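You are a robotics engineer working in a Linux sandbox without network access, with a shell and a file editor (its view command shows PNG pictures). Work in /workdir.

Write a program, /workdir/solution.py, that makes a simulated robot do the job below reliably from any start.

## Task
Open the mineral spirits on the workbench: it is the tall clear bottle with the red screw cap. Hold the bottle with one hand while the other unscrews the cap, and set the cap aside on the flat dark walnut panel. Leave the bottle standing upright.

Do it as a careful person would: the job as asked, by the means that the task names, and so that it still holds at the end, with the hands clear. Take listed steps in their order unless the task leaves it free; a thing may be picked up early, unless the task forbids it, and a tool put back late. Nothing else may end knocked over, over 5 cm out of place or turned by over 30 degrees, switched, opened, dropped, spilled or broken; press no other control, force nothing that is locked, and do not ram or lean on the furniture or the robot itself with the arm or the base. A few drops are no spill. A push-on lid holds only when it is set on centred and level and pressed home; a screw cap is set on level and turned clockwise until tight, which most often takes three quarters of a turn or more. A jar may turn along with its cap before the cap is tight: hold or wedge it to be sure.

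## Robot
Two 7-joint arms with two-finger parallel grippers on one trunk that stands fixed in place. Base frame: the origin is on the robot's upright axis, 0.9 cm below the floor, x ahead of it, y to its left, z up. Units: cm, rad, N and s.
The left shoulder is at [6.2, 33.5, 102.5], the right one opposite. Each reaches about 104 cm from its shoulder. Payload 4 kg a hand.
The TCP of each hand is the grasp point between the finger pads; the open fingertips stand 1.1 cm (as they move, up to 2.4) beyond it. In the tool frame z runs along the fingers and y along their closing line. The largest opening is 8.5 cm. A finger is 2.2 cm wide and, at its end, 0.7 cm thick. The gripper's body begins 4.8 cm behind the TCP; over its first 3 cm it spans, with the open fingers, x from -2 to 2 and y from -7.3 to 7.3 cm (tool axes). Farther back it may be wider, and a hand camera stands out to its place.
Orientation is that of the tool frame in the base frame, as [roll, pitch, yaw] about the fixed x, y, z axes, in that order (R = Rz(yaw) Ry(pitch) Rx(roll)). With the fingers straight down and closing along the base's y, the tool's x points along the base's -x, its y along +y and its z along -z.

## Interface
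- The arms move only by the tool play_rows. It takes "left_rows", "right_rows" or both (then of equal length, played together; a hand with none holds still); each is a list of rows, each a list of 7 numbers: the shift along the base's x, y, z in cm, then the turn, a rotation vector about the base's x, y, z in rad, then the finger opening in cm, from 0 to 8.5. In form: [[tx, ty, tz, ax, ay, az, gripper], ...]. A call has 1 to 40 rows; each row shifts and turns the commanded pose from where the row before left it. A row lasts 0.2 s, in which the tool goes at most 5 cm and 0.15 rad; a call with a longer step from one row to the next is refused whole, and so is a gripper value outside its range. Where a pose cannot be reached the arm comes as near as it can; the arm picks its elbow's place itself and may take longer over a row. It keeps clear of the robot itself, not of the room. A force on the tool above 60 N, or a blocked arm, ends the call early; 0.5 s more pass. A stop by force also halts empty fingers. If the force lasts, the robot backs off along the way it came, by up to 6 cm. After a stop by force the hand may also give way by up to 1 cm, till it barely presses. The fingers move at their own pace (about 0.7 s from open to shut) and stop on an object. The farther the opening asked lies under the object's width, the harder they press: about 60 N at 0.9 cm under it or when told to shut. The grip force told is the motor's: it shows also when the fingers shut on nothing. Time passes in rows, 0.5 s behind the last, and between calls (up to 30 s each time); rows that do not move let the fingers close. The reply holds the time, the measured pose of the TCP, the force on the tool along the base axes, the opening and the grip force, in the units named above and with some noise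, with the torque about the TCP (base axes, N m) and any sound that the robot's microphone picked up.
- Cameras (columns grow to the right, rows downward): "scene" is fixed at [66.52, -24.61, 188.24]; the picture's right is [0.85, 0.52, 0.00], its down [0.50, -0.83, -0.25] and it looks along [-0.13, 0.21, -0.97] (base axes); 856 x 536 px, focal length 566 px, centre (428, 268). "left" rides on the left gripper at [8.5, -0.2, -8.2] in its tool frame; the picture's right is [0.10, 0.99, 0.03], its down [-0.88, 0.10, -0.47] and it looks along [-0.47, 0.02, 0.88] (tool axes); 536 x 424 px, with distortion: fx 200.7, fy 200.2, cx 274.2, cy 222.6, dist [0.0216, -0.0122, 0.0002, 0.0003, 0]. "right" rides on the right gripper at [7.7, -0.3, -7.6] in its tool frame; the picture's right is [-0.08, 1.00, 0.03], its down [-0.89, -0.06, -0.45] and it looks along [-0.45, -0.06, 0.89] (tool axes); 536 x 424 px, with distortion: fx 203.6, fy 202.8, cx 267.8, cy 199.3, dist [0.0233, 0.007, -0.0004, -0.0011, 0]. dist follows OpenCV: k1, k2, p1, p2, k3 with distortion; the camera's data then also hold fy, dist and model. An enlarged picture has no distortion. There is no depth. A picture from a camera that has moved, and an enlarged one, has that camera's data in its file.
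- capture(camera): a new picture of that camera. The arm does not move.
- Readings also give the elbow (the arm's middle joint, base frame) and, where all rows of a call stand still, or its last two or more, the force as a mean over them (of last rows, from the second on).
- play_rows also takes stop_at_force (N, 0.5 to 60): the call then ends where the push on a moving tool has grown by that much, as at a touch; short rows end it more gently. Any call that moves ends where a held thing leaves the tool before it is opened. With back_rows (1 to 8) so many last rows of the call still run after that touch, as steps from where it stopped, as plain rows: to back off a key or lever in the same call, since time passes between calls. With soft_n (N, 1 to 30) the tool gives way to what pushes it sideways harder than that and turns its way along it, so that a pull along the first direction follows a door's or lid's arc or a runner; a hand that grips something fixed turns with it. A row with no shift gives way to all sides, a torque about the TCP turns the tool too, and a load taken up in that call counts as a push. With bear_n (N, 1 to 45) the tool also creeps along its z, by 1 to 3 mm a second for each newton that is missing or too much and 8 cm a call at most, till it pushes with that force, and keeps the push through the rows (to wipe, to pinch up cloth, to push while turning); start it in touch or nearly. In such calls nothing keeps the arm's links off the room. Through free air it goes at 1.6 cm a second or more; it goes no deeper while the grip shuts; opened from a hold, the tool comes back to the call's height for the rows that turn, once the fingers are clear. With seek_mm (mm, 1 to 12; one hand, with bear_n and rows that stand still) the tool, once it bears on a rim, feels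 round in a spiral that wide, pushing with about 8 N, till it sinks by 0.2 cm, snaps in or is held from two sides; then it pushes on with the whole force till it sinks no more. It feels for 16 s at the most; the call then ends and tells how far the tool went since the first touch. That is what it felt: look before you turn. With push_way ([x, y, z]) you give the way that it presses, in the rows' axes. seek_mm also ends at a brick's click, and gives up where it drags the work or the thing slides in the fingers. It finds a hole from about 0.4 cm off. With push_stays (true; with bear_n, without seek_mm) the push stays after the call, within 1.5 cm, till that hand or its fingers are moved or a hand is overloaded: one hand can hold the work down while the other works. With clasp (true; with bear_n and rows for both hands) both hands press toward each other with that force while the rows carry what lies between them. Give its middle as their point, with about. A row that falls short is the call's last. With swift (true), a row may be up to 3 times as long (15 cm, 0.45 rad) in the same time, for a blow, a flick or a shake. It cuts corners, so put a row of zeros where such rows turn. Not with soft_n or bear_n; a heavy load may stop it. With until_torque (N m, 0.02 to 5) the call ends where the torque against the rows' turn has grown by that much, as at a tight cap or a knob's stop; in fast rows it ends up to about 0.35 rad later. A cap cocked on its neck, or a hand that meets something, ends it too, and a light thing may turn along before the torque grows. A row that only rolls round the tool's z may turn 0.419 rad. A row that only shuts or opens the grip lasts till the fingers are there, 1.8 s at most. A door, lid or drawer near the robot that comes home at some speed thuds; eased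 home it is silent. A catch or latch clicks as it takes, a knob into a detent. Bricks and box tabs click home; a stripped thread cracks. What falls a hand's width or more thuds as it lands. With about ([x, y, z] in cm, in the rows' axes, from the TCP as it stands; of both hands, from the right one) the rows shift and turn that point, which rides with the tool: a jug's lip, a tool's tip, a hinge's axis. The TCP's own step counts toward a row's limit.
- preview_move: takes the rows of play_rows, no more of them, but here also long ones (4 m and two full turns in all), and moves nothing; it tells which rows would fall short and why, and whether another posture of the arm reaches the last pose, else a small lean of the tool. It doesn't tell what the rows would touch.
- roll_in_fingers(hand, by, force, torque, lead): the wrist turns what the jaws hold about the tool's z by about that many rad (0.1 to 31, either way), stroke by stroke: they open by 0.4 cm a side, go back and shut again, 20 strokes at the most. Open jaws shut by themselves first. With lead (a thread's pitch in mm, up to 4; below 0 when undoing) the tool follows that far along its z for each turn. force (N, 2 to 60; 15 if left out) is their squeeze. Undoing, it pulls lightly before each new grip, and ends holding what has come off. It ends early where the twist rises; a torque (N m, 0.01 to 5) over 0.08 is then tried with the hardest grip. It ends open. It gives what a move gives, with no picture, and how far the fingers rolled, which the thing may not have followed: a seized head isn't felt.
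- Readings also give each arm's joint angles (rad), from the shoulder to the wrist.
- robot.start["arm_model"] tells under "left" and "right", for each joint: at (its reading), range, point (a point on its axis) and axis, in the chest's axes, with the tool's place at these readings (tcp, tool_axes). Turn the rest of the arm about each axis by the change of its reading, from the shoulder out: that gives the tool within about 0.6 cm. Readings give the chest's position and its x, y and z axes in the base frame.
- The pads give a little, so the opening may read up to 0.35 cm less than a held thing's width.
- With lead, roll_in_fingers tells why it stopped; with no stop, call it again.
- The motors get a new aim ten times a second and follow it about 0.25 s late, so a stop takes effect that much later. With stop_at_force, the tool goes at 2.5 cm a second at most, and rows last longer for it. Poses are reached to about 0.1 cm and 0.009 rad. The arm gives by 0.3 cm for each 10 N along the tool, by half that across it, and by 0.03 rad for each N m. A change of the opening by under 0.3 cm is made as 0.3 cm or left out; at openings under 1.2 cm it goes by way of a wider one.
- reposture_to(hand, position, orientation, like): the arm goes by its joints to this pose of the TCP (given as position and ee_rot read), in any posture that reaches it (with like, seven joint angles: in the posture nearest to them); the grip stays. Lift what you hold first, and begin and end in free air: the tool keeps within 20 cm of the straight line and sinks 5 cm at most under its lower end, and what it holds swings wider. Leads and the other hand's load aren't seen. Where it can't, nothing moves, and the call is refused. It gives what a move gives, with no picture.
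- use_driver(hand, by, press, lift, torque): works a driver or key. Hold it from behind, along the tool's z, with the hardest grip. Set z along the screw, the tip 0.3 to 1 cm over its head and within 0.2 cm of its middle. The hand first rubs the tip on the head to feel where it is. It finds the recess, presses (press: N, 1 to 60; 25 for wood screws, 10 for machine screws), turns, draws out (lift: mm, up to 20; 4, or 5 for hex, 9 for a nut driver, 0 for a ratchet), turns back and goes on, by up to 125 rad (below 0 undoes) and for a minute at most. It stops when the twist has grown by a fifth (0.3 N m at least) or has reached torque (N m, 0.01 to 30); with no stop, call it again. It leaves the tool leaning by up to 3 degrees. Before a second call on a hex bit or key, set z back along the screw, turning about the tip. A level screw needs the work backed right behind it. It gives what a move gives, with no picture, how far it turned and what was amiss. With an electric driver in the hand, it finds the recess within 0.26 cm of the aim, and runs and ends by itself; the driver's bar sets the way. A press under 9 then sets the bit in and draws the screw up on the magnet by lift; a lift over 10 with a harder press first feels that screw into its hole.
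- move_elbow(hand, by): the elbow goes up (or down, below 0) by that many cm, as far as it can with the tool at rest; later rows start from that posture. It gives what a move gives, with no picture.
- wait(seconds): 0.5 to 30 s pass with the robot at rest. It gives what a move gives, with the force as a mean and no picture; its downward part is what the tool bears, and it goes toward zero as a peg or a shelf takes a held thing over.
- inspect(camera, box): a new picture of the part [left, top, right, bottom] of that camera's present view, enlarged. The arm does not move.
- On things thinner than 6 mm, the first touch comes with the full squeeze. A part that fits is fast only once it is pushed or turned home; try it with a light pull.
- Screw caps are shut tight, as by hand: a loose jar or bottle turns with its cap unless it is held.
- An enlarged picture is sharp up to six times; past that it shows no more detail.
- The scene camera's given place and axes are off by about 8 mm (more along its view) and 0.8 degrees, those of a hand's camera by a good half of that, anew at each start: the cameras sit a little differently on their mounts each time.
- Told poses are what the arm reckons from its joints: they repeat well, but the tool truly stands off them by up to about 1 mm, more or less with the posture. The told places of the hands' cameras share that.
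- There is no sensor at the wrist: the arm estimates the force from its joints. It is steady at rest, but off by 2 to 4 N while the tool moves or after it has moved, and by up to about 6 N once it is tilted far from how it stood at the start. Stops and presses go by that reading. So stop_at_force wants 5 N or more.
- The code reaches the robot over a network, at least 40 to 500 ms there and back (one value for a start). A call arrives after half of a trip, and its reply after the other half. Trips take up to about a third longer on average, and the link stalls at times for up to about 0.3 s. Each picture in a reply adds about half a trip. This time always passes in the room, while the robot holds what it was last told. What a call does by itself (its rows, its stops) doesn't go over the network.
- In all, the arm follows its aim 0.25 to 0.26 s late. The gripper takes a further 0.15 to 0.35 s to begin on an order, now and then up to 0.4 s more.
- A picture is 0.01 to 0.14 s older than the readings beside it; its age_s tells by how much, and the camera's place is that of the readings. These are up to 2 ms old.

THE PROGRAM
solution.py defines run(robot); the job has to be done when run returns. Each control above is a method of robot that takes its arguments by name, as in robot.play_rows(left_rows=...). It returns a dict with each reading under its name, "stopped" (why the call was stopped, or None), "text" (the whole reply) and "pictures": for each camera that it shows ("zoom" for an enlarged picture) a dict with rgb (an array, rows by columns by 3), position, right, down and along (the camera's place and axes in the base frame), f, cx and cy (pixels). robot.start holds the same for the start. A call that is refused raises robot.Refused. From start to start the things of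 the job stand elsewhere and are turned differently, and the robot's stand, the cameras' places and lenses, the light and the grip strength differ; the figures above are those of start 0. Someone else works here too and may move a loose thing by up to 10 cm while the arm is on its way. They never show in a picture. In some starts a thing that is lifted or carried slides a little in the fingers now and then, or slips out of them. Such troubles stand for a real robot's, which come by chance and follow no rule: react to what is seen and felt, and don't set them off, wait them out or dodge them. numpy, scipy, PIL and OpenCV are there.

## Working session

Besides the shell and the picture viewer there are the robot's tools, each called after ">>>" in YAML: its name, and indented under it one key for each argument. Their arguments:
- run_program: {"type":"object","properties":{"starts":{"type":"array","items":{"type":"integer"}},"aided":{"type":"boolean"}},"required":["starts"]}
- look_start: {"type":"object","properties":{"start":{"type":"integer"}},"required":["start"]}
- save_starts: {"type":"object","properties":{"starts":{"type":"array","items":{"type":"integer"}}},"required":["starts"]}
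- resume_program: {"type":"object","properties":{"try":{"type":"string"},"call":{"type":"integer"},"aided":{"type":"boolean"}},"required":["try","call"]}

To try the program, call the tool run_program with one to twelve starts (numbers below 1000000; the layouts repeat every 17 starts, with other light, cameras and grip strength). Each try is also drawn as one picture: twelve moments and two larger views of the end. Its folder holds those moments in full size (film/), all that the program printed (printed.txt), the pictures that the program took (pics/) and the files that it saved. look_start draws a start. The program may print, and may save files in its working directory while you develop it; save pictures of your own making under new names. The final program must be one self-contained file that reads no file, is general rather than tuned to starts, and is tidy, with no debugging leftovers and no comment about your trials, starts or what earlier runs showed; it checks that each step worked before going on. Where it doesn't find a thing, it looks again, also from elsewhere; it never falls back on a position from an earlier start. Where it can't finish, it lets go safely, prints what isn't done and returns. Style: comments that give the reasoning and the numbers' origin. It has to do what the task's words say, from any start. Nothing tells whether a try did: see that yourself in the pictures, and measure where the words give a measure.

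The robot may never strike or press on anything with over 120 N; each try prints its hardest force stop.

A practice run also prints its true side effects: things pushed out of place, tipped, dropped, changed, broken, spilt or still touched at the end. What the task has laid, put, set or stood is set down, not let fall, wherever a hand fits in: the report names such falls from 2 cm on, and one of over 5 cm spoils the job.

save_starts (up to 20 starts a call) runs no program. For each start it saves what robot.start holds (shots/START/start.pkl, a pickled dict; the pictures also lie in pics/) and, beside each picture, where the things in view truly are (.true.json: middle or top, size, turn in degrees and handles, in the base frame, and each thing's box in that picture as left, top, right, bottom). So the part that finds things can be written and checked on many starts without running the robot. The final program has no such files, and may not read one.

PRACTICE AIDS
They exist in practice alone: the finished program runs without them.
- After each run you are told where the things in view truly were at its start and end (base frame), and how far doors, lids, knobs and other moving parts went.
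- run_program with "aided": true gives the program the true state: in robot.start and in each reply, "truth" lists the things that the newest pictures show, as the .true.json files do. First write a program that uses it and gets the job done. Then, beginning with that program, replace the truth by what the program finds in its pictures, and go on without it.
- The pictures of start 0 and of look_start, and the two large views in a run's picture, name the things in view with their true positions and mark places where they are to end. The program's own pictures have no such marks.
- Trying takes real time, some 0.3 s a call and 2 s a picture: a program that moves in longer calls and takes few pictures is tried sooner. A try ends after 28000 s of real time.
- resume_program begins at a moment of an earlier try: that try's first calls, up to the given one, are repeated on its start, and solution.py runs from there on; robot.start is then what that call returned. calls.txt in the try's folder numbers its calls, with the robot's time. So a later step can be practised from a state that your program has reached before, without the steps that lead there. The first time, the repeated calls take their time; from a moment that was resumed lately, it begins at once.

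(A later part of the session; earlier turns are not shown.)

>>> run_program:
  starts: [1,3,5,9,11,12,13,14,15,16]
  aided: true

```text
start 1: the program ran to its end; ended at 184 s after 117 calls; force stops 0; side effects: none; picture: runs/045_start1/film.png
truly, at the start (base frame, cm): mineral spirits middle [67.7, -2.1, 106.6], turned 0.0 degrees; walnut back panel middle [70.0, -31.7, 94.7], turned 56.0 degrees; vice screw bar middle [50.6, 28.5, 98.6], turned to 0.0 degrees (shut 0.0, open 200.0); vice jaw middle [58.5, 28.0, 101.2], slid to 0.0 (shut 0.0, open 8.5); lid middle [67.7, -2.1, 118.8], turned 0.0 degrees
truly, at the end (base frame, cm): mineral spirits middle [67.7, -2.1, 106.6], turned 3.0 degrees; walnut back panel middle [70.0, -31.7, 94.7], turned 56.0 degrees; vice jaw middle [58.5, 28.0, 101.2], slid to 0.0 (shut 0.0, open 8.5); vice screw bar middle [50.6, 28.5, 98.6], turned to 0.0 degrees (shut 0.0, open 200.0); water spray bottle trigger middle [86.7, 13.1, 112.9], turned to -0.0 degrees (shut 0.0, open 20.0)
truly, parts that move: vice screw bar turns from 0 (shut) to 200 (open) degrees: 0 at the start, 0 to 0 on the way, 0 at the end; vice jaw slides from 0 (shut) to 85 (open) mm: 0 at the start, 0 to 0 on the way, 0 at the end; water spray bottle trigger turns from 0 (shut) to 20 (open) degrees: -0 at the start, -0 to -0 on the way, -0 at the end
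dropped at [ 67. -16.  95.] True
The cap is not set down on the panel yet: taking it up again.
Stopped, as the cap lies where no hand can take it. Not done: set the cap on the panel

start 3: the program ran to its end; ended at 232 s after 142 calls; force stops 0; side effects: dowel was pushed out of place; picture: runs/045_start3/film.png
truly, at the start (base frame, cm): mineral spirits middle [90.2, 5.6, 103.5], turned -86.0 degrees; walnut back panel middle [76.7, -30.2, 92.0], turned -139.0 degrees; vice screw bar middle [53.6, 26.4, 95.8], turned to -0.0 degrees (shut 0.0, open 200.0); vice jaw middle [61.3, 26.8, 98.3], slid to -0.0 (shut 0.0, open 8.2)
truly, at the end (base frame, cm): mineral spirits middle [90.2, 5.6, 103.5], turned -86.0 degrees; walnut back panel middle [76.7, -30.2, 92.0], turned -139.0 degrees; vice jaw middle [61.3, 26.8, 98.3], slid to -0.0 (shut 0.0, open 8.2); vice screw bar middle [53.6, 26.4, 95.8], turned to -0.0 degrees (shut 0.0, open 200.0)
truly, parts that move: vice screw bar turns from 0 (shut) to 200 (open) degrees: -0 at the start, -0 to -0 on the way, -0 at the end; vice jaw slides from 0 (shut) to 82 (open) mm: -0 at the start, -0 to -0 on the way, -0 at the end; water spray bottle trigger turns from 0 (shut) to 20 (open) degrees: -0 at the start, -0 to -0 on the way, -0 at the end; left workbench drawer slides from 0 (shut) to 395 (open) mm: 0 at the start, 0 to 0 on the way, 0 at the end
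dropped at [ 83. -24.  92.] True
The cap is not set down on the panel yet: taking it up again.
Done: the bottle is open and its cap lies on the walnut panel.

start 5: the program ran to its end; ended at 218 s after 142 calls; force stops 0; side effects: none; picture: runs/045_start5/film.png
truly, at the start (base frame, cm): mineral spirits middle [70.4, 15.5, 103.0], turned 59.0 degrees; walnut back panel middle [83.0, -21.3, 91.5], turned 165.0 degrees; vice screw bar middle [51.1, 28.5, 95.3], turned to -0.0 degrees (shut 0.0, open 200.0); vice jaw middle [58.7, 29.2, 97.7], slid to -0.0 (shut 0.0, open 8.2); lid middle [70.4, 15.5, 114.8], turned 132.0 degrees
truly, at the end (base frame, cm): mineral spirits middle [70.6, 15.6, 103.0], turned 59.0 degrees; walnut back panel middle [83.1, -21.3, 91.5], turned 165.0 degrees; vice jaw middle [58.7, 29.2, 97.7], slid to -0.0 (shut 0.0, open 8.2); vice screw bar middle [51.1, 28.5, 95.3], turned to -0.0 degrees (shut 0.0, open 200.0)
truly, parts that move: vice screw bar turns from 0 (shut) to 200 (open) degrees: -0 at the start, -0 to -0 on the way, -0 at the end; vice jaw slides from 0 (shut) to 82 (open) mm: -0 at the start, -0 to -0 on the way, -0 at the end; water spray bottle trigger turns from 0 (shut) to 20 (open) degrees: -0 at the start, -0 to -0 on the way, -0 at the end; left workbench drawer slides from 0 (shut) to 394 (open) mm: 0 at the start, 0 to 0 on the way, 0 at the end
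dropped at [ 68. -28.  92.] True
The cap is not set down on the panel yet: taking it up again.
Done: the bottle is open and its cap lies on the walnut panel.

start 9: the program crashed; ended at 151 s after 114 calls; force stops 0; side effects: white spirit/cap is still touched; picture: runs/045_start9/film.png
truly, at the start (base frame, cm): mineral spirits middle [64.1, 6.0, 92.8], turned -62.0 degrees; walnut back panel middle [71.3, -17.9, 82.4], turned 79.0 degrees; lid middle [64.1, 6.0, 103.4], turned -8.0 degrees; vice screw bar middle [55.6, 21.7, 85.9], turned to 0.0 degrees (shut 0.0, open 200.0); vice jaw middle [62.5, 20.9, 88.1], slid to 0.0 (shut 0.0, open 7.4)
truly, at the end (base frame, cm): mineral spirits middle [64.2, 6.0, 92.8], turned -62.0 degrees; walnut back panel middle [71.3, -17.9, 82.4], turned 79.0 degrees; lid middle [64.3, 6.0, 107.6], turned -75.0 degrees; vice jaw middle [62.5, 20.9, 88.1], slid to 0.0 (shut 0.0, open 7.4); vice screw bar middle [55.6, 21.7, 85.9], turned to 0.0 degrees (shut 0.0, open 200.0); brush cup middle [81.9, 18.4, 86.3], turned -31.0 degrees; water spray bottle trigger middle [97.1, 17.8, 98.3], turned to -0.0 degrees (shut 0.0, open 20.0); water spray bottle middle [98.4, 15.2, 92.0], turned -63.0 degrees; dowel tin middle [93.2, -13.3, 83.8], turned -46.0 degrees
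truly, parts that move: vice screw bar turns from 0 (shut) to 200 (open) degrees: 0 at the start, 0 to 0 on the way, 0 at the end; vice jaw slides from 0 (shut) to 74 (open) mm: 0 at the start, 0 to 0 on the way, 0 at the end; water spray bottle trigger turns from 0 (shut) to 20 (open) degrees: -0 at the start, -0 to -0 on the way, -0 at the end; left workbench drawer slides from 0 (shut) to 357 (open) mm: 0 at the start, 0 to 0 on the way, 0 at the end
Traceback (most recent call last):
  File "solution.py", line 1040, in run
    _run(_Proxy(robot))
    ~~~~^^^^^^^^^^^^^^^
  File "solution.py", line 999, in run
    step()
    ~~~~^^
  File "solution.py", line 969, in put_cap_aside
    laid = self.holds_cap(hand) and self.carry_cap(hand)
                                    ~~~~~~~~~~~~~~^^^^^^
  File "solution.py", line 1052, in _drop
    if room(rig.arm[hand],way[3:],self.others)>2.5: break
                          ~~~^^^^
TypeError: 'NoneType' object is not subscriptable

start 11: the program ran to its end; ended at 57 s after 29 calls; force stops 1, the hardest at 60 N; side effects: none; picture: runs/045_start11/film.png
truly, at the start (base frame, cm): mineral spirits middle [96.0, -1.4, 102.0], turned 144.0 degrees; walnut back panel middle [75.4, -5.4, 90.5], turned 8.0 degrees; vice screw bar middle [54.4, 27.4, 94.2], turned to -0.0 degrees (shut 0.0, open 200.0); vice jaw middle [62.0, 27.5, 96.7], slid to -0.0 (shut 0.0, open 8.2)
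truly, at the end (base frame, cm): mineral spirits middle [96.0, -1.4, 102.0], turned 144.0 degrees; walnut back panel middle [75.4, -5.4, 90.5], turned 8.0 degrees; vice jaw middle [62.0, 27.5, 96.7], slid to -0.0 (shut 0.0, open 8.2); vice screw bar middle [54.4, 27.4, 94.2], turned to -0.0 degrees (shut 0.0, open 200.0)
truly, parts that move: vice screw bar turns from 0 (shut) to 200 (open) degrees: -0 at the start, -0 to -0 on the way, -0 at the end; vice jaw slides from 0 (shut) to 82 (open) mm: -0 at the start, -0 to -0 on the way, -0 at the end; water spray bottle trigger turns from 0 (shut) to 20 (open) degrees: -0 at the start, -0 to -0 on the way, -0 at the end; left workbench drawer slides from 0 (shut) to 395 (open) mm: 0 at the start, 0 to 0 on the way, 0 at the end
Stopped, as the right hand did not get there: stopped in row 15 (right hand): the force on the tool passed its limit at 60 N (the readings are from after the stop) (hand on the other arm); the commanded pose is now the measured one. Not done: hold the bottle, unscrew the cap, let go of the bottle, set the cap on the panel

start 12: the program crashed; ended at 150 s after 116 calls; force stops 0; side effects: white spirit/cap is still touched; picture: runs/045_start12/film.png
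truly, at the start (base frame, cm): mineral spirits middle [69.0, -2.3, 103.0], turned 98.0 degrees; walnut back panel middle [76.3, -25.1, 91.5], turned -45.0 degrees; lid middle [69.0, -2.3, 114.7], turned 98.0 degrees; vice screw bar middle [51.0, 28.9, 95.3], turned to -0.0 degrees (shut 0.0, open 200.0); vice jaw middle [58.7, 29.2, 97.7], slid to -0.0 (shut 0.0, open 8.2)
truly, at the end (base frame, cm): mineral spirits middle [69.0, -2.3, 103.0], turned 97.0 degrees; walnut back panel middle [76.3, -25.1, 91.5], turned -45.0 degrees; lid middle [69.0, -2.4, 118.9], turned 31.0 degrees; glue bottle middle [85.9, 3.9, 99.3], turned -76.0 degrees; water spray bottle trigger middle [89.1, 17.9, 109.0], turned to -0.0 degrees (shut 0.0, open 20.0); water spray bottle middle [90.7, 15.2, 102.1], turned -60.0 degrees; brush cup middle [77.4, 23.7, 95.4], turned -2.0 degrees; vice jaw middle [58.7, 29.2, 97.7], slid to -0.0 (shut 0.0, open 8.2); dowel tin middle [98.3, -8.8, 93.3], turned -47.0 degrees; dowel pin middle [95.2, -16.7, 91.0], turned 122.0 degrees; left workbench drawer middle [78.6, 0.2, 78.1], slid to 0.0 (shut 0.0, open 39.4); vice screw bar middle [51.0, 28.9, 95.3], turned to -0.0 degrees (shut 0.0, open 200.0)
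truly, parts that move: vice screw bar turns from 0 (shut) to 200 (open) degrees: -0 at the start, -0 to -0 on the way, -0 at the end; vice jaw slides from 0 (shut) to 82 (open) mm: -0 at the start, -0 to -0 on the way, -0 at the end; water spray bottle trigger turns from 0 (shut) to 20 (open) degrees: -0 at the start, -0 to -0 on the way, -0 at the end; left workbench drawer slides from 0 (shut) to 394 (open) mm: 0 at the start, 0 to 0 on the way, 0 at the end
Traceback (most recent call last):
  File "solution.py", line 1040, in run
    _run(_Proxy(robot))
    ~~~~^^^^^^^^^^^^^^^
  File "solution.py", line 999, in run
    step()
    ~~~~^^
  File "solution.py", line 969, in put_cap_aside
    laid = self.holds_cap(hand) and self.carry_cap(hand)
                                    ~~~~~~~~~~~~~~^^^^^^
  File "solution.py", line 1052, in _drop
    if room(rig.arm[hand],way[3:],self.others)>2.5: break
                          ~~~^^^^
TypeError: 'NoneType' object is not subscriptable

start 13: the program crashed; ended at 153 s after 118 calls; force stops 0; side effects: white spirit/cap is still touched; picture: runs/045_start13/film.png
truly, at the start (base frame, cm): mineral spirits middle [64.8, -0.9, 96.3], turned -177.0 degrees; walnut back panel middle [74.6, -21.7, 85.6], turned 103.0 degrees; vice screw bar middle [46.3, 20.7, 89.1], turned to 0.0 degrees (shut 0.0, open 200.0); vice jaw middle [53.4, 21.0, 91.4], slid to 0.0 (shut 0.0, open 7.6); lid middle [64.8, -0.9, 107.2], turned -177.0 degrees
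truly, at the end (base frame, cm): mineral spirits middle [64.7, -0.7, 96.3], turned -173.0 degrees; walnut back panel middle [74.6, -21.7, 85.6], turned 103.0 degrees; lid middle [64.6, -0.8, 111.3], turned 118.0 degrees; vice jaw middle [53.4, 21.0, 91.4], slid to 0.0 (shut 0.0, open 7.6); water spray bottle trigger middle [92.8, 17.4, 101.9], turned to -0.0 degrees (shut 0.0, open 20.0); brush cup middle [80.9, 19.8, 89.2], turned -10.0 degrees; vice screw bar middle [46.3, 20.7, 89.1], turned to 0.0 degrees (shut 0.0, open 200.0); dowel tin middle [93.9, -6.4, 87.2], turned 56.0 degrees; water spray bottle middle [95.0, 15.6, 95.4], turned -40.0 degrees; dowel pin middle [92.5, -21.5, 85.2], turned 90.0 degrees; dowel pin middle [94.8, -18.4, 85.2], turned 95.0 degrees
truly, parts that move: vice screw bar turns from 0 (shut) to 200 (open) degrees: 0 at the start, 0 to 0 on the way, 0 at the end; vice jaw slides from 0 (shut) to 76 (open) mm: 0 at the start, 0 to 0 on the way, 0 at the end; water spray bottle trigger turns from 0 (shut) to 20 (open) degrees: -0 at the start, -0 to -0 on the way, -0 at the end
Traceback (most recent call last):
  File "solution.py", line 1040, in run
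    _run(_Proxy(robot))
    ~~~~^^^^^^^^^^^^^^^
  File "solution.py", line 999, in run
    step()
    ~~~~^^
  File "solution.py", line 969, in put_cap_aside
    laid = self.holds_cap(hand) and self.carry_cap(hand)
                                    ~~~~~~~~~~~~~~^^^^^^
  File "solution.py", line 1052, in _drop
    if room(rig.arm[hand],way[3:],self.others)>2.5: break
                          ~~~^^^^
TypeError: 'NoneType' object is not subscriptable

start 14: the program crashed; ended at 173 s after 115 calls; force stops 0; side effects: white spirit/cap is still touched; picture: runs/045_start14/film.png
truly, at the start (base frame, cm): mineral spirits middle [71.7, 5.0, 92.7], turned -101.0 degrees; walnut back panel middle [76.9, -16.8, 82.3], turned 89.0 degrees; vice screw bar middle [50.9, 28.7, 85.7], turned to 0.0 degrees (shut 0.0, open 200.0); vice jaw middle [57.8, 29.5, 87.9], slid to 0.0 (shut 0.0, open 7.4); lid middle [71.7, 5.0, 103.3], turned -101.0 degrees
truly, at the end (base frame, cm): mineral spirits middle [71.6, 4.9, 92.7], turned -103.0 degrees; walnut back panel middle [76.9, -16.8, 82.3], turned 89.0 degrees; lid middle [71.5, 4.8, 107.6], turned -173.0 degrees; vice jaw middle [57.8, 29.5, 87.9], slid to 0.0 (shut 0.0, open 7.4); glue bottle middle [98.9, 10.8, 90.1], turned -104.0 degrees; dowel tin middle [94.6, -3.6, 83.9], turned -9.0 degrees; brush cup middle [87.6, 28.3, 86.0], turned 45.0 degrees; vice screw bar middle [50.9, 28.7, 85.7], turned to 0.0 degrees (shut 0.0, open 200.0); left workbench drawer middle [77.7, 4.5, 70.1], slid to 0.0 (shut 0.0, open 35.8); dowel pin middle [97.4, -13.4, 81.9], turned 93.0 degrees; water spray bottle trigger middle [102.5, 31.7, 98.1], turned to -0.0 degrees (shut 0.0, open 20.0);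 dowel pin middle [102.0, -7.6, 81.9], turned 96.0 degrees; dowel pin middle [97.3, -16.3, 81.9], turned 102.0 degrees; water spray bottle middle [102.8, 28.9, 91.8], turned -84.0 degrees
truly, parts that move: vice screw bar turns from 0 (shut) to 200 (open) degrees: 0 at the start, 0 to 0 on the way, 0 at the end; vice jaw slides from 0 (shut) to 74 (open) mm: 0 at the start, 0 to 0 on the way, 0 at the end; water spray bottle trigger turns from 0 (shut) to 20 (open) degrees: -0 at the start, -0 to -0 on the way, -0 at the end; left workbench drawer slides from 0 (shut) to 358 (open) mm: 0 at the start, 0 to 0 on the way, 0 at the end
Traceback (most recent call last):
  File "solution.py", line 1040, in run
    _run(_Proxy(robot))
    ~~~~^^^^^^^^^^^^^^^
  File "solution.py", line 999, in run
    step()
    ~~~~^^
  File "solution.py", line 969, in put_cap_aside
    laid = self.holds_cap(hand) and self.carry_cap(hand)
                                    ~~~~~~~~~~~~~~^^^^^^
  File "solution.py", line 1052, in _drop
    if room(rig.arm[hand],way[3:],self.others)>2.5: break
                          ~~~^^^^
TypeError: 'NoneType' object is not subscriptable

start 15: the program crashed; ended at 161 s after 114 calls; force stops 0; side effects: white spirit/cap is still touched; picture: runs/045_start15/film.png
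truly, at the start (base frame, cm): mineral spirits middle [71.3, 6.4, 98.3], turned 155.0 degrees; walnut back panel middle [74.4, -21.9, 87.3], turned -112.0 degrees; vice screw bar middle [58.5, 23.5, 90.9], turned to 0.0 degrees (shut 0.0, open 200.0); lid middle [71.3, 6.4, 109.4], turned 155.0 degrees
truly, at the end (base frame, cm): mineral spirits middle [71.2, 6.5, 98.3], turned 159.0 degrees; walnut back panel middle [74.4, -21.9, 87.3], turned -112.0 degrees; lid middle [71.3, 6.6, 113.6], turned 88.0 degrees; water spray bottle trigger middle [94.2, 9.2, 104.0], turned to -0.0 degrees (shut 0.0, open 20.0); brush cup middle [82.5, 11.3, 91.3], turned 2.0 degrees; vice jaw middle [65.8, 23.2, 93.3], slid to 0.0 (shut 0.0, open 7.8); water spray bottle middle [92.9, 6.5, 97.4], turned -117.0 degrees; vice screw bar middle [58.5, 23.5, 90.9], turned to 0.0 degrees (shut 0.0, open 200.0); glue bottle middle [101.4, -1.7, 94.3], turned -59.0 degrees
truly, parts that move: vice screw bar turns from 0 (shut) to 200 (open) degrees: 0 at the start, 0 to 0 on the way, 0 at the end; vice jaw slides from 0 (shut) to 78 (open) mm: 0 at the start, 0 to 0 on the way, 0 at the end; water spray bottle trigger turns from 0 (shut) to 20 (open) degrees: -0 at the start, -0 to -0 on the way, -0 at the end; left workbench drawer slides from 0 (shut) to 375 (open) mm: 0 at the start, 0 to 0 on the way, 0 at the end
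Traceback (most recent call last):
  File "solution.py", line 1040, in run
    _run(_Proxy(robot))
    ~~~~^^^^^^^^^^^^^^^
  File "solution.py", line 999, in run
    step()
    ~~~~^^
  File "solution.py", line 969, in put_cap_aside
    laid = self.holds_cap(hand) and self.carry_cap(hand)
                                    ~~~~~~~~~~~~~~^^^^^^
  File "solution.py", line 1052, in _drop
    if room(rig.arm[hand],way[3:],self.others)>2.5: break
                          ~~~^^^^
TypeError: 'NoneType' object is not subscriptable

start 16: the program ran to its end; ended at 185 s after 131 calls; force stops 0; side effects: white spirit/cap on the floor; picture: runs/045_start16/film.png
truly, at the start (base frame, cm): mineral spirits middle [89.0, 1.3, 104.6], turned 94.0 degrees; walnut back panel middle [75.5, -25.4, 92.9], turned -113.0 degrees; vice screw bar middle [59.5, 23.0, 96.7], turned to -0.0 degrees (shut 0.0, open 200.0); vice jaw middle [67.3, 22.6, 99.2], slid to -0.0 (shut 0.0, open 8.4)
truly, at the end (base frame, cm): mineral spirits middle [89.0, 1.5, 104.6], turned 91.0 degrees; walnut back panel middle [75.5, -25.4, 92.9], turned -113.0 degrees; vice screw bar middle [59.5, 23.0, 96.7], turned to -0.0 degrees (shut 0.0, open 200.0); vice jaw middle [67.3, 22.6, 99.2], slid to -0.0 (shut 0.0, open 8.4)
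truly, parts that move: vice screw bar turns from 0 (shut) to 200 (open) degrees: -0 at the start, -0 to -0 on the way, -0 at the end; vice jaw slides from 0 (shut) to 84 (open) mm: -0 at the start, -0 to -0 on the way, -0 at the end; water spray bottle trigger turns from 0 (shut) to 20 (open) degrees: -0 at the start, -0 to -0 on the way, -0 at the end; left workbench drawer slides from 0 (shut) to 404 (open) mm: 0 at the start, 0 to 0 on the way, 0 at the end
dropped at [ 71. -35.  94.] True
Stopped, as the cap is not in sight on the bench. Not done: set the cap on the panel
```

```bash
cd /workdir && wc -l src/*.py && cat src/a_base.py src/d_rig.py
```

```text
  107 src/a_base.py
  182 src/b_see.py
  106 src/c_bench.py
  116 src/d_rig.py
  149 src/e_plan.py
  344 src/f_job.py
 1004 total
import contextlib
import itertools
import re

import cv2
import numpy as np
from scipy import ndimage
from scipy.optimize import least_squares
from scipy.spatial import cKDTree
from scipy.spatial.transform import Rotation

UP = np.array([0.0, 0.0, 1.0])
HANDS = ("left", "right")
SIDE = {"left": 1.0, "right": -1.0}
WIDE = 8.5          # the gripper's largest opening
CAP_RADIUS, CAP_HEIGHT = 1.75, 2.2      # usual for a litre bottle; first guesses only
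CELL = 0.5          # of plans of the bench: about two pixels of a hand's camera


class Failed(Exception):
    """A step did not work, and trying it again will not help."""


class NotThere(Failed):
    """A thing is not where it was expected: look again and plan anew."""


# ------------------------------------------------------------------ geometry

def unit(v):
    return v / np.linalg.norm(v, axis=-1, keepdims=True)


def apart(a, b):
    """Distance as seen from above."""
    return np.linalg.norm((a - b)[..., :2], axis=-1)


def turned(rotvec):
    return cv2.Rodrigues(np.asarray(rotvec, float))[0]


def turn_between(start, goal):
    return Rotation.from_matrix(goal @ start.T).as_rotvec()


def heading(azimuth):
    return np.array([np.cos(azimuth), np.sin(azimuth), 0.0])


def hand_axes(azimuth, pitch, roll=0.0):
    """Tool axes: fingers toward `azimuth` and `pitch` below level, camera on top."""
    z = heading(azimuth) * np.cos(pitch) - UP * np.sin(pitch)
    y = heading(azimuth - np.pi / 2)
    return np.c_[np.cross(y, z), y, z] @ turned(UP * roll)


class Arm:
    """Kinematics of one arm, from the model in robot.start."""

    # Elbow up and all rolling joints mid-range: the camera is then on top.
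    EASY = np.array([0.4, 0.3, 0.0, 1.7, 0.0, 0.0, 0.0])

    def __init__(self, start, hand):
        model = start["arm_model"][hand]
        axes, origin = np.array(start["chest axes"]), np.array(start["chest position"])
        self.at, self.range = np.array(model["at"]), np.array(model["range"])
        self.points = np.array(model["point"]) @ axes + origin
        self.axes = unit(np.array(model["axis"]) @ axes)
        self.tcp = np.array(model["tcp"]) @ axes + origin
        self.tool = (np.array(model["tool_axes"]) @ axes).T
        shoulder, elbow, wrist = self.points[[1, 3, 5]]
        self.shoulder = np.r_[self.points[0, :2], shoulder[2]]
        self.length = np.linalg.norm(elbow - shoulder) + np.linalg.norm(wrist - elbow)
        self.hand_length = np.linalg.norm(self.tcp - wrist)

    def forward(self, joints):
        rot, shift, points, axes = np.eye(3), np.zeros(3), [], []
        for point, axis, angle in zip(self.points, self.axes, joints - self.at):
            points.append(rot @ point + shift)
            axes.append(rot @ axis)
            step = turned(axes[-1] * angle)
            rot, shift = step @ rot, step @ (shift - points[-1]) + points[-1]
        return rot @ self.tcp + shift, rot @ self.tool, np.array(points), np.array(axes)

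    def posture(self, place, rot):
        """Joint angles near EASY for this pose, by damped least squares."""
        joints = self.EASY.copy()
        for _ in range(60):
            tcp, tool, points, axes = self.forward(joints)
            miss = np.r_[(place - tcp) / self.hand_length, turn_between(tool, rot)]
            if np.linalg.norm(miss) < 1e-3:
                break
            jac = np.c_[np.cross(axes, tcp - points) / self.hand_length, axes].T
            step = jac.T @ np.linalg.solve(jac @ jac.T + 0.003 * np.eye(6), miss)
            joints = np.clip(joints + step * min(1.0, 0.3 / np.abs(step).max()), *self.range.T)
        return joints

    def azimuth_to(self, place):
        return np.arctan2(place[1] - self.shoulder[1], place[0] - self.shoulder[0])

    def reaches(self, place, rot):
        """Whether the elbow stays off both its ends (fully bent, the wrist is 24 cm out)."""
        span = np.linalg.norm(place - rot[:, 2] * self.hand_length - self.shoulder)
        return 28.0 < span < self.length - 0.8




# -------------------------------------------------------------------- motion

class Rig:
    """Absolute moves on top of the robot's relative rows, and its cameras."""

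    def __init__(self, robot):
        self.robot = robot
        self.readings = dict(robot.start)
        self.arm = {hand: Arm(robot.start, hand) for hand in HANDS}
        self.first_pose = {hand: self.pose(hand) for hand in HANDS}
        # Rows add to the commanded pose, not to the measured one, so it is tracked here.
        self.aim = dict(self.first_pose)
        self.asked = {hand: WIDE for hand in HANDS}
        # Error of each camera on its bracket (shift and turn, in its own axes).
        self.mount = {camera: np.zeros(6) for camera in HANDS + ("scene",)}

    def pose(self, hand):
        return (np.array(self.readings[hand + "_position"]),
                Rotation.from_euler("xyz", self.readings[hand + "_ee_rot"]).as_matrix())

    def opening(self, hand):
        return self.readings[hand + "_opening"]

    def squeeze(self, hand):
        return self.readings[hand + "_finger_force"]

    def line(self, hand, place, rot=None, step=3.0):
        """Poses on the straight way there, in steps well inside a row's 5 cm and 0.15 rad."""
        start, start_rot = self.aim[hand]
        turn = np.zeros(3) if rot is None else turn_between(start_rot, rot)
        count = int(max(np.linalg.norm(place - start) / step, np.linalg.norm(turn) / 0.11)) + 1
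        return [(start + (place - start) * k / count, turned(turn * k / count) @ start_rot)
                for k in range(1, count + 1)]

    def follow(self, hand, poses, **options):
        """One row for each pose. Returns why the hand stopped early, or None."""
        while poses:
            poses, rows = self.line(hand, *poses[0]) + poses[1:], []
            for place, rot in poses[:40]:
                before, self.aim[hand] = self.aim[hand], (place, rot)
                rows.append([*place - before[0], *turn_between(before[1], rot), self.asked[hand]])
            reply = self.robot.play_rows(**{hand + "_rows": np.array(rows).tolist()}, **options)
            self.readings.update(reply)
            why, done = reply["stopped"], len(rows)
            if why or "out of reach" in reply["text"]:
                self.aim = {each: self.pose(each) for each in HANDS}
                # A loss in the other hand ends the call too; the job sees to that hand itself.
                loss = re.search(rf"row (\d+) \((?!{hand})\w+ hand\): the held thing left", str(why))
                if not loss:
                    return why or "out of reach"
                done = int(loss[1]) - 1
            poses = poses[done:]
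        return None

    def move(self, hand, place, rot=None, step=3.0):
        """A move through free air, which has to arrive."""
        why = self.follow(hand, self.line(hand, place, rot, step))
        if why and np.linalg.norm(self.pose(hand)[0] - place) > 1.0:
            raise Failed(f"the {hand} hand did not get there: {why}")

    def feel(self, hand, shift):
        """A slow move that ends at a touch, twice the force reading's noise. Returns whether it did."""
        way = self.line(hand, self.aim[hand][0] + shift, step=0.25)
        return "force" in str(self.follow(hand, way, stop_at_force=8.0))

    def touch_down(self, hand, shift):
        """Sinks till a touch. The force reading can jump in free air, so only one that repeats counts."""
        lowest, level = self.aim[hand][0] + shift, np.inf
        while self.feel(hand, lowest - self.aim[hand][0]):
            before, level = level, self.aim[hand][0][2]
            LOG("touch", level)
            if before - level < 0.5:
                return True
        return False

    def fingers(self, hand, opening):
        self.asked[hand] = min(opening, WIDE)
        pose = self.aim[hand]
        if self.follow(hand, [pose]):       # a wall that gives way can pass for a loss
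            self.follow(hand, [pose])

    def wait(self, seconds):
        self.readings.update(self.robot.wait(seconds=seconds))

    def travel(self, hand, place, rot):
        """A long way through free air: by the joints into the easy posture, else straight."""
        for higher in (0.0, 1.0, 2.0):
            goal = place + higher * UP
            with contextlib.suppress(self.robot.Refused):
                self.readings.update(self.robot.reposture_to(
                    hand=hand, position=goal.tolist(),
                    orientation=Rotation.from_matrix(rot).as_euler("xyz").tolist(),
                    like=self.arm[hand].posture(goal, rot).tolist()))
                self.aim[hand] = self.pose(hand)
                if not self.readings["stopped"]:
                    return
        self.move(hand, place, rot)

    def view(self, camera):
        return View(self.robot.capture(camera=camera)["pictures"][camera], self.mount[camera])

    def views(self):
        return [self.view(camera) for camera in self.mount]

    def close_up(self, hand, point):
        """An enlarged picture round `point` from this hand's camera."""
        # The camera rides with the tool, so the first picture tells the pixel.
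        (place, rot), (first_place, first_rot) = self.pose(hand), self.first_pose[hand]
        first = View(self.robot.start["pictures"][hand])
        half = np.array([57, 45])       # enlarges 4.7 times, under the 6 that stay sharp
        pixel = np.clip(first.project(first_place + first_rot @ rot.T @ (point - place)),
                        half, first.size - half).astype(int)
        reply = self.robot.inspect(camera=hand, box=np.r_[pixel - half, pixel + half].tolist())
        return View(reply["pictures"]["zoom"], self.mount[hand])
```

```bash
cd /workdir && cat src/e_plan.py
```

```text
# ------------------------------------------------------------------ planning

# The hand as balls (x, y, z in tool axes, radius): fingers, knuckles, palm,
# the box under it, the cameras on it and the wrist.
HAND_BALLS = np.array(
    [[0, y * side, z, r] for side in (-1, 1) for y, z, r in ((5, -0.5, 1.7), (5.2, -3.5, 2), (5, -6.5, 2.6))]
    + [[0, 0, -9, 4.2], [-3, 0, -12, 3.5], [7.5, 0, -10, 3.5], [6, -2, -16.5, 3.2], [6, 2, -16.5, 3.2]]
    + [[0, 0, z, 5] for z in range(-15, -36, -5)])
STAND_OFF = 13.0        # from the bottle's axis, where the holding hand comes down
CLEAR = 129.0           # a level hand at this height passes over a bottle on a high bench
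HOVER = 5.0             # over the panel, where feeling for it begins: pictures tell its height to 3 cm
ENOUGH_ROOM = 4.0       # covers what the carved clutter misses of a thing


def room(arm, poses, obstacles):
    """The least gap between hand or forearm at these poses and a tree of points."""
    hand = np.array([place + HAND_BALLS[:, :3] @ rot.T for place, rot in poses])
    wrist = hand[:, -2:-1]
    forearm = wrist + (arm.shoulder - wrist) * np.c_[0.1:0.55:0.1]      # at its lowest: stretched
    gaps = obstacles.query(np.hstack([hand, forearm]), distance_upper_bound=10.0)[0]
    return min((gaps - np.r_[HAND_BALLS[:, 3], [5.0] * 5]).min(), ENOUGH_ROOM)


def bottle_shell(top, bench):
    """Points on the widest bottle that the hand could take, with its shoulder and neck."""
    return cKDTree([[*top[:2], z] + heading(angle) * np.interp(top[2] - z, [3, 7], [2, WIDE / 2])
                    for z in np.linspace(bench, top[2], 18) for angle in np.arange(0, 6.2, 0.4)])


def cap_grip(top, azimuth, pitch):
    """The pose in which the pads' middles hold the upper 1.8 cm of the cap, clear of what is below.

    Shut on a cap, the pads' lowest corners stand 2.2 cm beyond the TCP and 1.1 cm under it.
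    """
    rot = hand_axes(azimuth, pitch)
    return top - 0.4 * heading(azimuth) - (1.8 + rot[2] @ [-1.1, 0.0, 2.2]) * UP, rot


def look_pose(top, azimuth, pitch, roll=0.0, distance=10.0):
    """A pose that points the fingers at the cap, which their camera then sees between them."""
    rot = hand_axes(azimuth, pitch, roll)
    return top - distance * rot[:, 2], rot


def above(arm, place, rot):
    """The pose at the clear height over this one; a stretched arm has to draw back for it."""
    for back in range(0, 60, 2):
        high = np.r_[place[:2] - back * rot[:2, 2], CLEAR]
        if arm.reaches(high, rot):
            break
    return high, rot


def plan_hold(arm, top, bench, obstacles):
    """A level grip on the bottle's straight part, from the side away from the other arm."""
    place = np.r_[top[:2], bench + 0.45 * (top[2] - bench)]
    liked, options = arm.azimuth_to(top) + 0.4, []
    for azimuth in np.arange(0.0, 1.55, 0.05):
        rot = hand_axes(azimuth, 0.05)
        way = [(place - back * heading(azimuth), rot) for back in np.linspace(0, STAND_OFF, 5)]
        # Coming down, the arm is folded most at the shoulder's level.
        if arm.reaches(*way[0]) and arm.reaches(np.r_[way[-1][0][:2], arm.shoulder[2]], rot):
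            options.append((room(arm, way, obstacles) - 3.0 * abs(azimuth - liked), azimuth))
    if not options:
        raise Failed("the bottle is out of the holding hand's reach")
    return place, max(options)[1]


def plan_strokes(arm, top, limit, obstacles):
    """Pitch of the turning hand, and the azimuths between which it swings round the cap.

    The cap is too far and too high for a grip from above. A pitch of 0.6 keeps the
    hand over the other one and later over the panel; a far bottle allows only less.
    """
    options = []
    for pitch in np.arange(0.6, 0.05, -0.05):
        azimuths = [azimuth for azimuth in arm.azimuth_to(top) + np.arange(-0.7, 0.71, 0.05)
                    if azimuth < limit and arm.reaches(*cap_grip(top + 4.0 * UP, azimuth, pitch))]
        gaps = [room(arm, [cap_grip(top, azimuth, pitch)], obstacles) for azimuth in azimuths]
        for i, j in itertools.combinations(range(len(azimuths)), 2):
            first, last = azimuths[i], azimuths[j]
            if 0.2 < last - first < 0.91:
                aside = abs((first + last) / 2 - arm.azimuth_to(top))
                options.append((np.log(last - first) + 2.0 * pitch - 0.3 * aside
                                + 0.3 * min(2.0, *gaps[i:j + 1]), pitch, first, last))
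    if not options:
        raise Failed("the cap is out of the turning hand's reach")
    return max(options)[1:]


def landings(panel):
    """Places for the hand over the panel's long axis, each with its cost: the middle is best."""
    return [(panel.point(share) + (1.0 + CAP_HEIGHT + HOVER) * UP, 5.0 * abs(share))
            for share in (0.0, -0.3, 0.3, -0.6, 0.6)]


def plan_carry(arm, pose, panel, bottle, others):
    """Poses that take the hand from `pose` to a place over the panel, or None.

    The way may stay level till the hand is past the bottle. At its end the hand
    has a pitch of 0.5 or more, so that its underside clears the panel.
    """
    start, fingers = pose[0], pose[1][:, 2]
    azimuth, pitch = np.arctan2(fingers[1], fingers[0]), -np.arcsin(fingers[2])
    best, best_way = -np.inf, None
    for (goal, cost), turn, end_pitch, level in itertools.product(
            landings(panel), (0.0, 0.15, 0.3, 0.5, 0.7, -0.15, -0.3),
            {max(pitch, 0.5), 0.5}, (0.0, 0.15, 0.3, 0.45)):
        score = -cost - 2.0 * abs(turn) - 4.0 * abs(end_pitch - pitch) - 2.0 * level
        if score + 1.5 * ENOUGH_ROOM <= best:
            continue
        way = []
        for share in np.linspace(0, 1, 31)[1:]:
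            across, down = min(share / (1 - level), 1.0), np.interp(share, [level, 1], [0, 1])
            way.append((start + (goal - start) * [across, across, down],
                        hand_axes(azimuth + (arm.azimuth_to(goal) + turn - azimuth) * across,
                                  pitch + (end_pitch - pitch) * across)))
        if all(arm.reaches(*step) for step in way[3:]):     # where it starts is given
            gap = room(arm, way[3:], bottle)
            score += gap + 0.5 * room(arm, way[3:], others)
            if gap > 1.0 and score > best:
                best, best_way = score, way
    return best_way


def plan_pick(arms, top, panel, bottle, others):
    """The hand, its azimuth and its pitch to take up a loose cap that is to go to the panel.

    A flatter hand reaches farther; below a pitch of 0.36 its underside meets the bench.
    """
    options = []
    for (hand, arm), pitch, turn in itertools.product(arms.items(), (0.36, 0.5, 0.7, 0.9, 1.1),
                                                      np.arange(-0.9, 0.91, 0.15)):
        azimuth = arm.azimuth_to(top) + turn
        grips = [cap_grip(top + height * UP, azimuth, pitch) for height in (0.0, 3.0)]
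        poses = grips + [look_pose(top, azimuth, pitch)]
        if all(arm.reaches(*pose) for pose in grips) and room(arm, poses, bottle) > 0.0:
            ends = [(goal, hand_axes(arm.azimuth_to(goal), max(pitch, 0.5))) for goal, _ in landings(panel)]
            delivers = any(arm.reaches(*end) and room(arm, [end], bottle) > 1.0 for end in ends)
            # Beside the panel, a finger that comes down on it stops the hand too high.
            tips = top + np.c_[[-3.5, 3.5]] * heading(azimuth + np.pi / 2)
            astride = np.ptp(np.clip(panel.outside(np.vstack([tips, top])), -2.0, 2.0))
            score = (room(arm, poses, bottle) + 0.5 * room(arm, poses, others)
                     + pitch - 2.0 * abs(turn) - astride)
            options.append((delivers, score, hand, azimuth, pitch))
    if not options:
        raise Failed("the cap lies where no hand can take it")
    return max(options)[2:]
```

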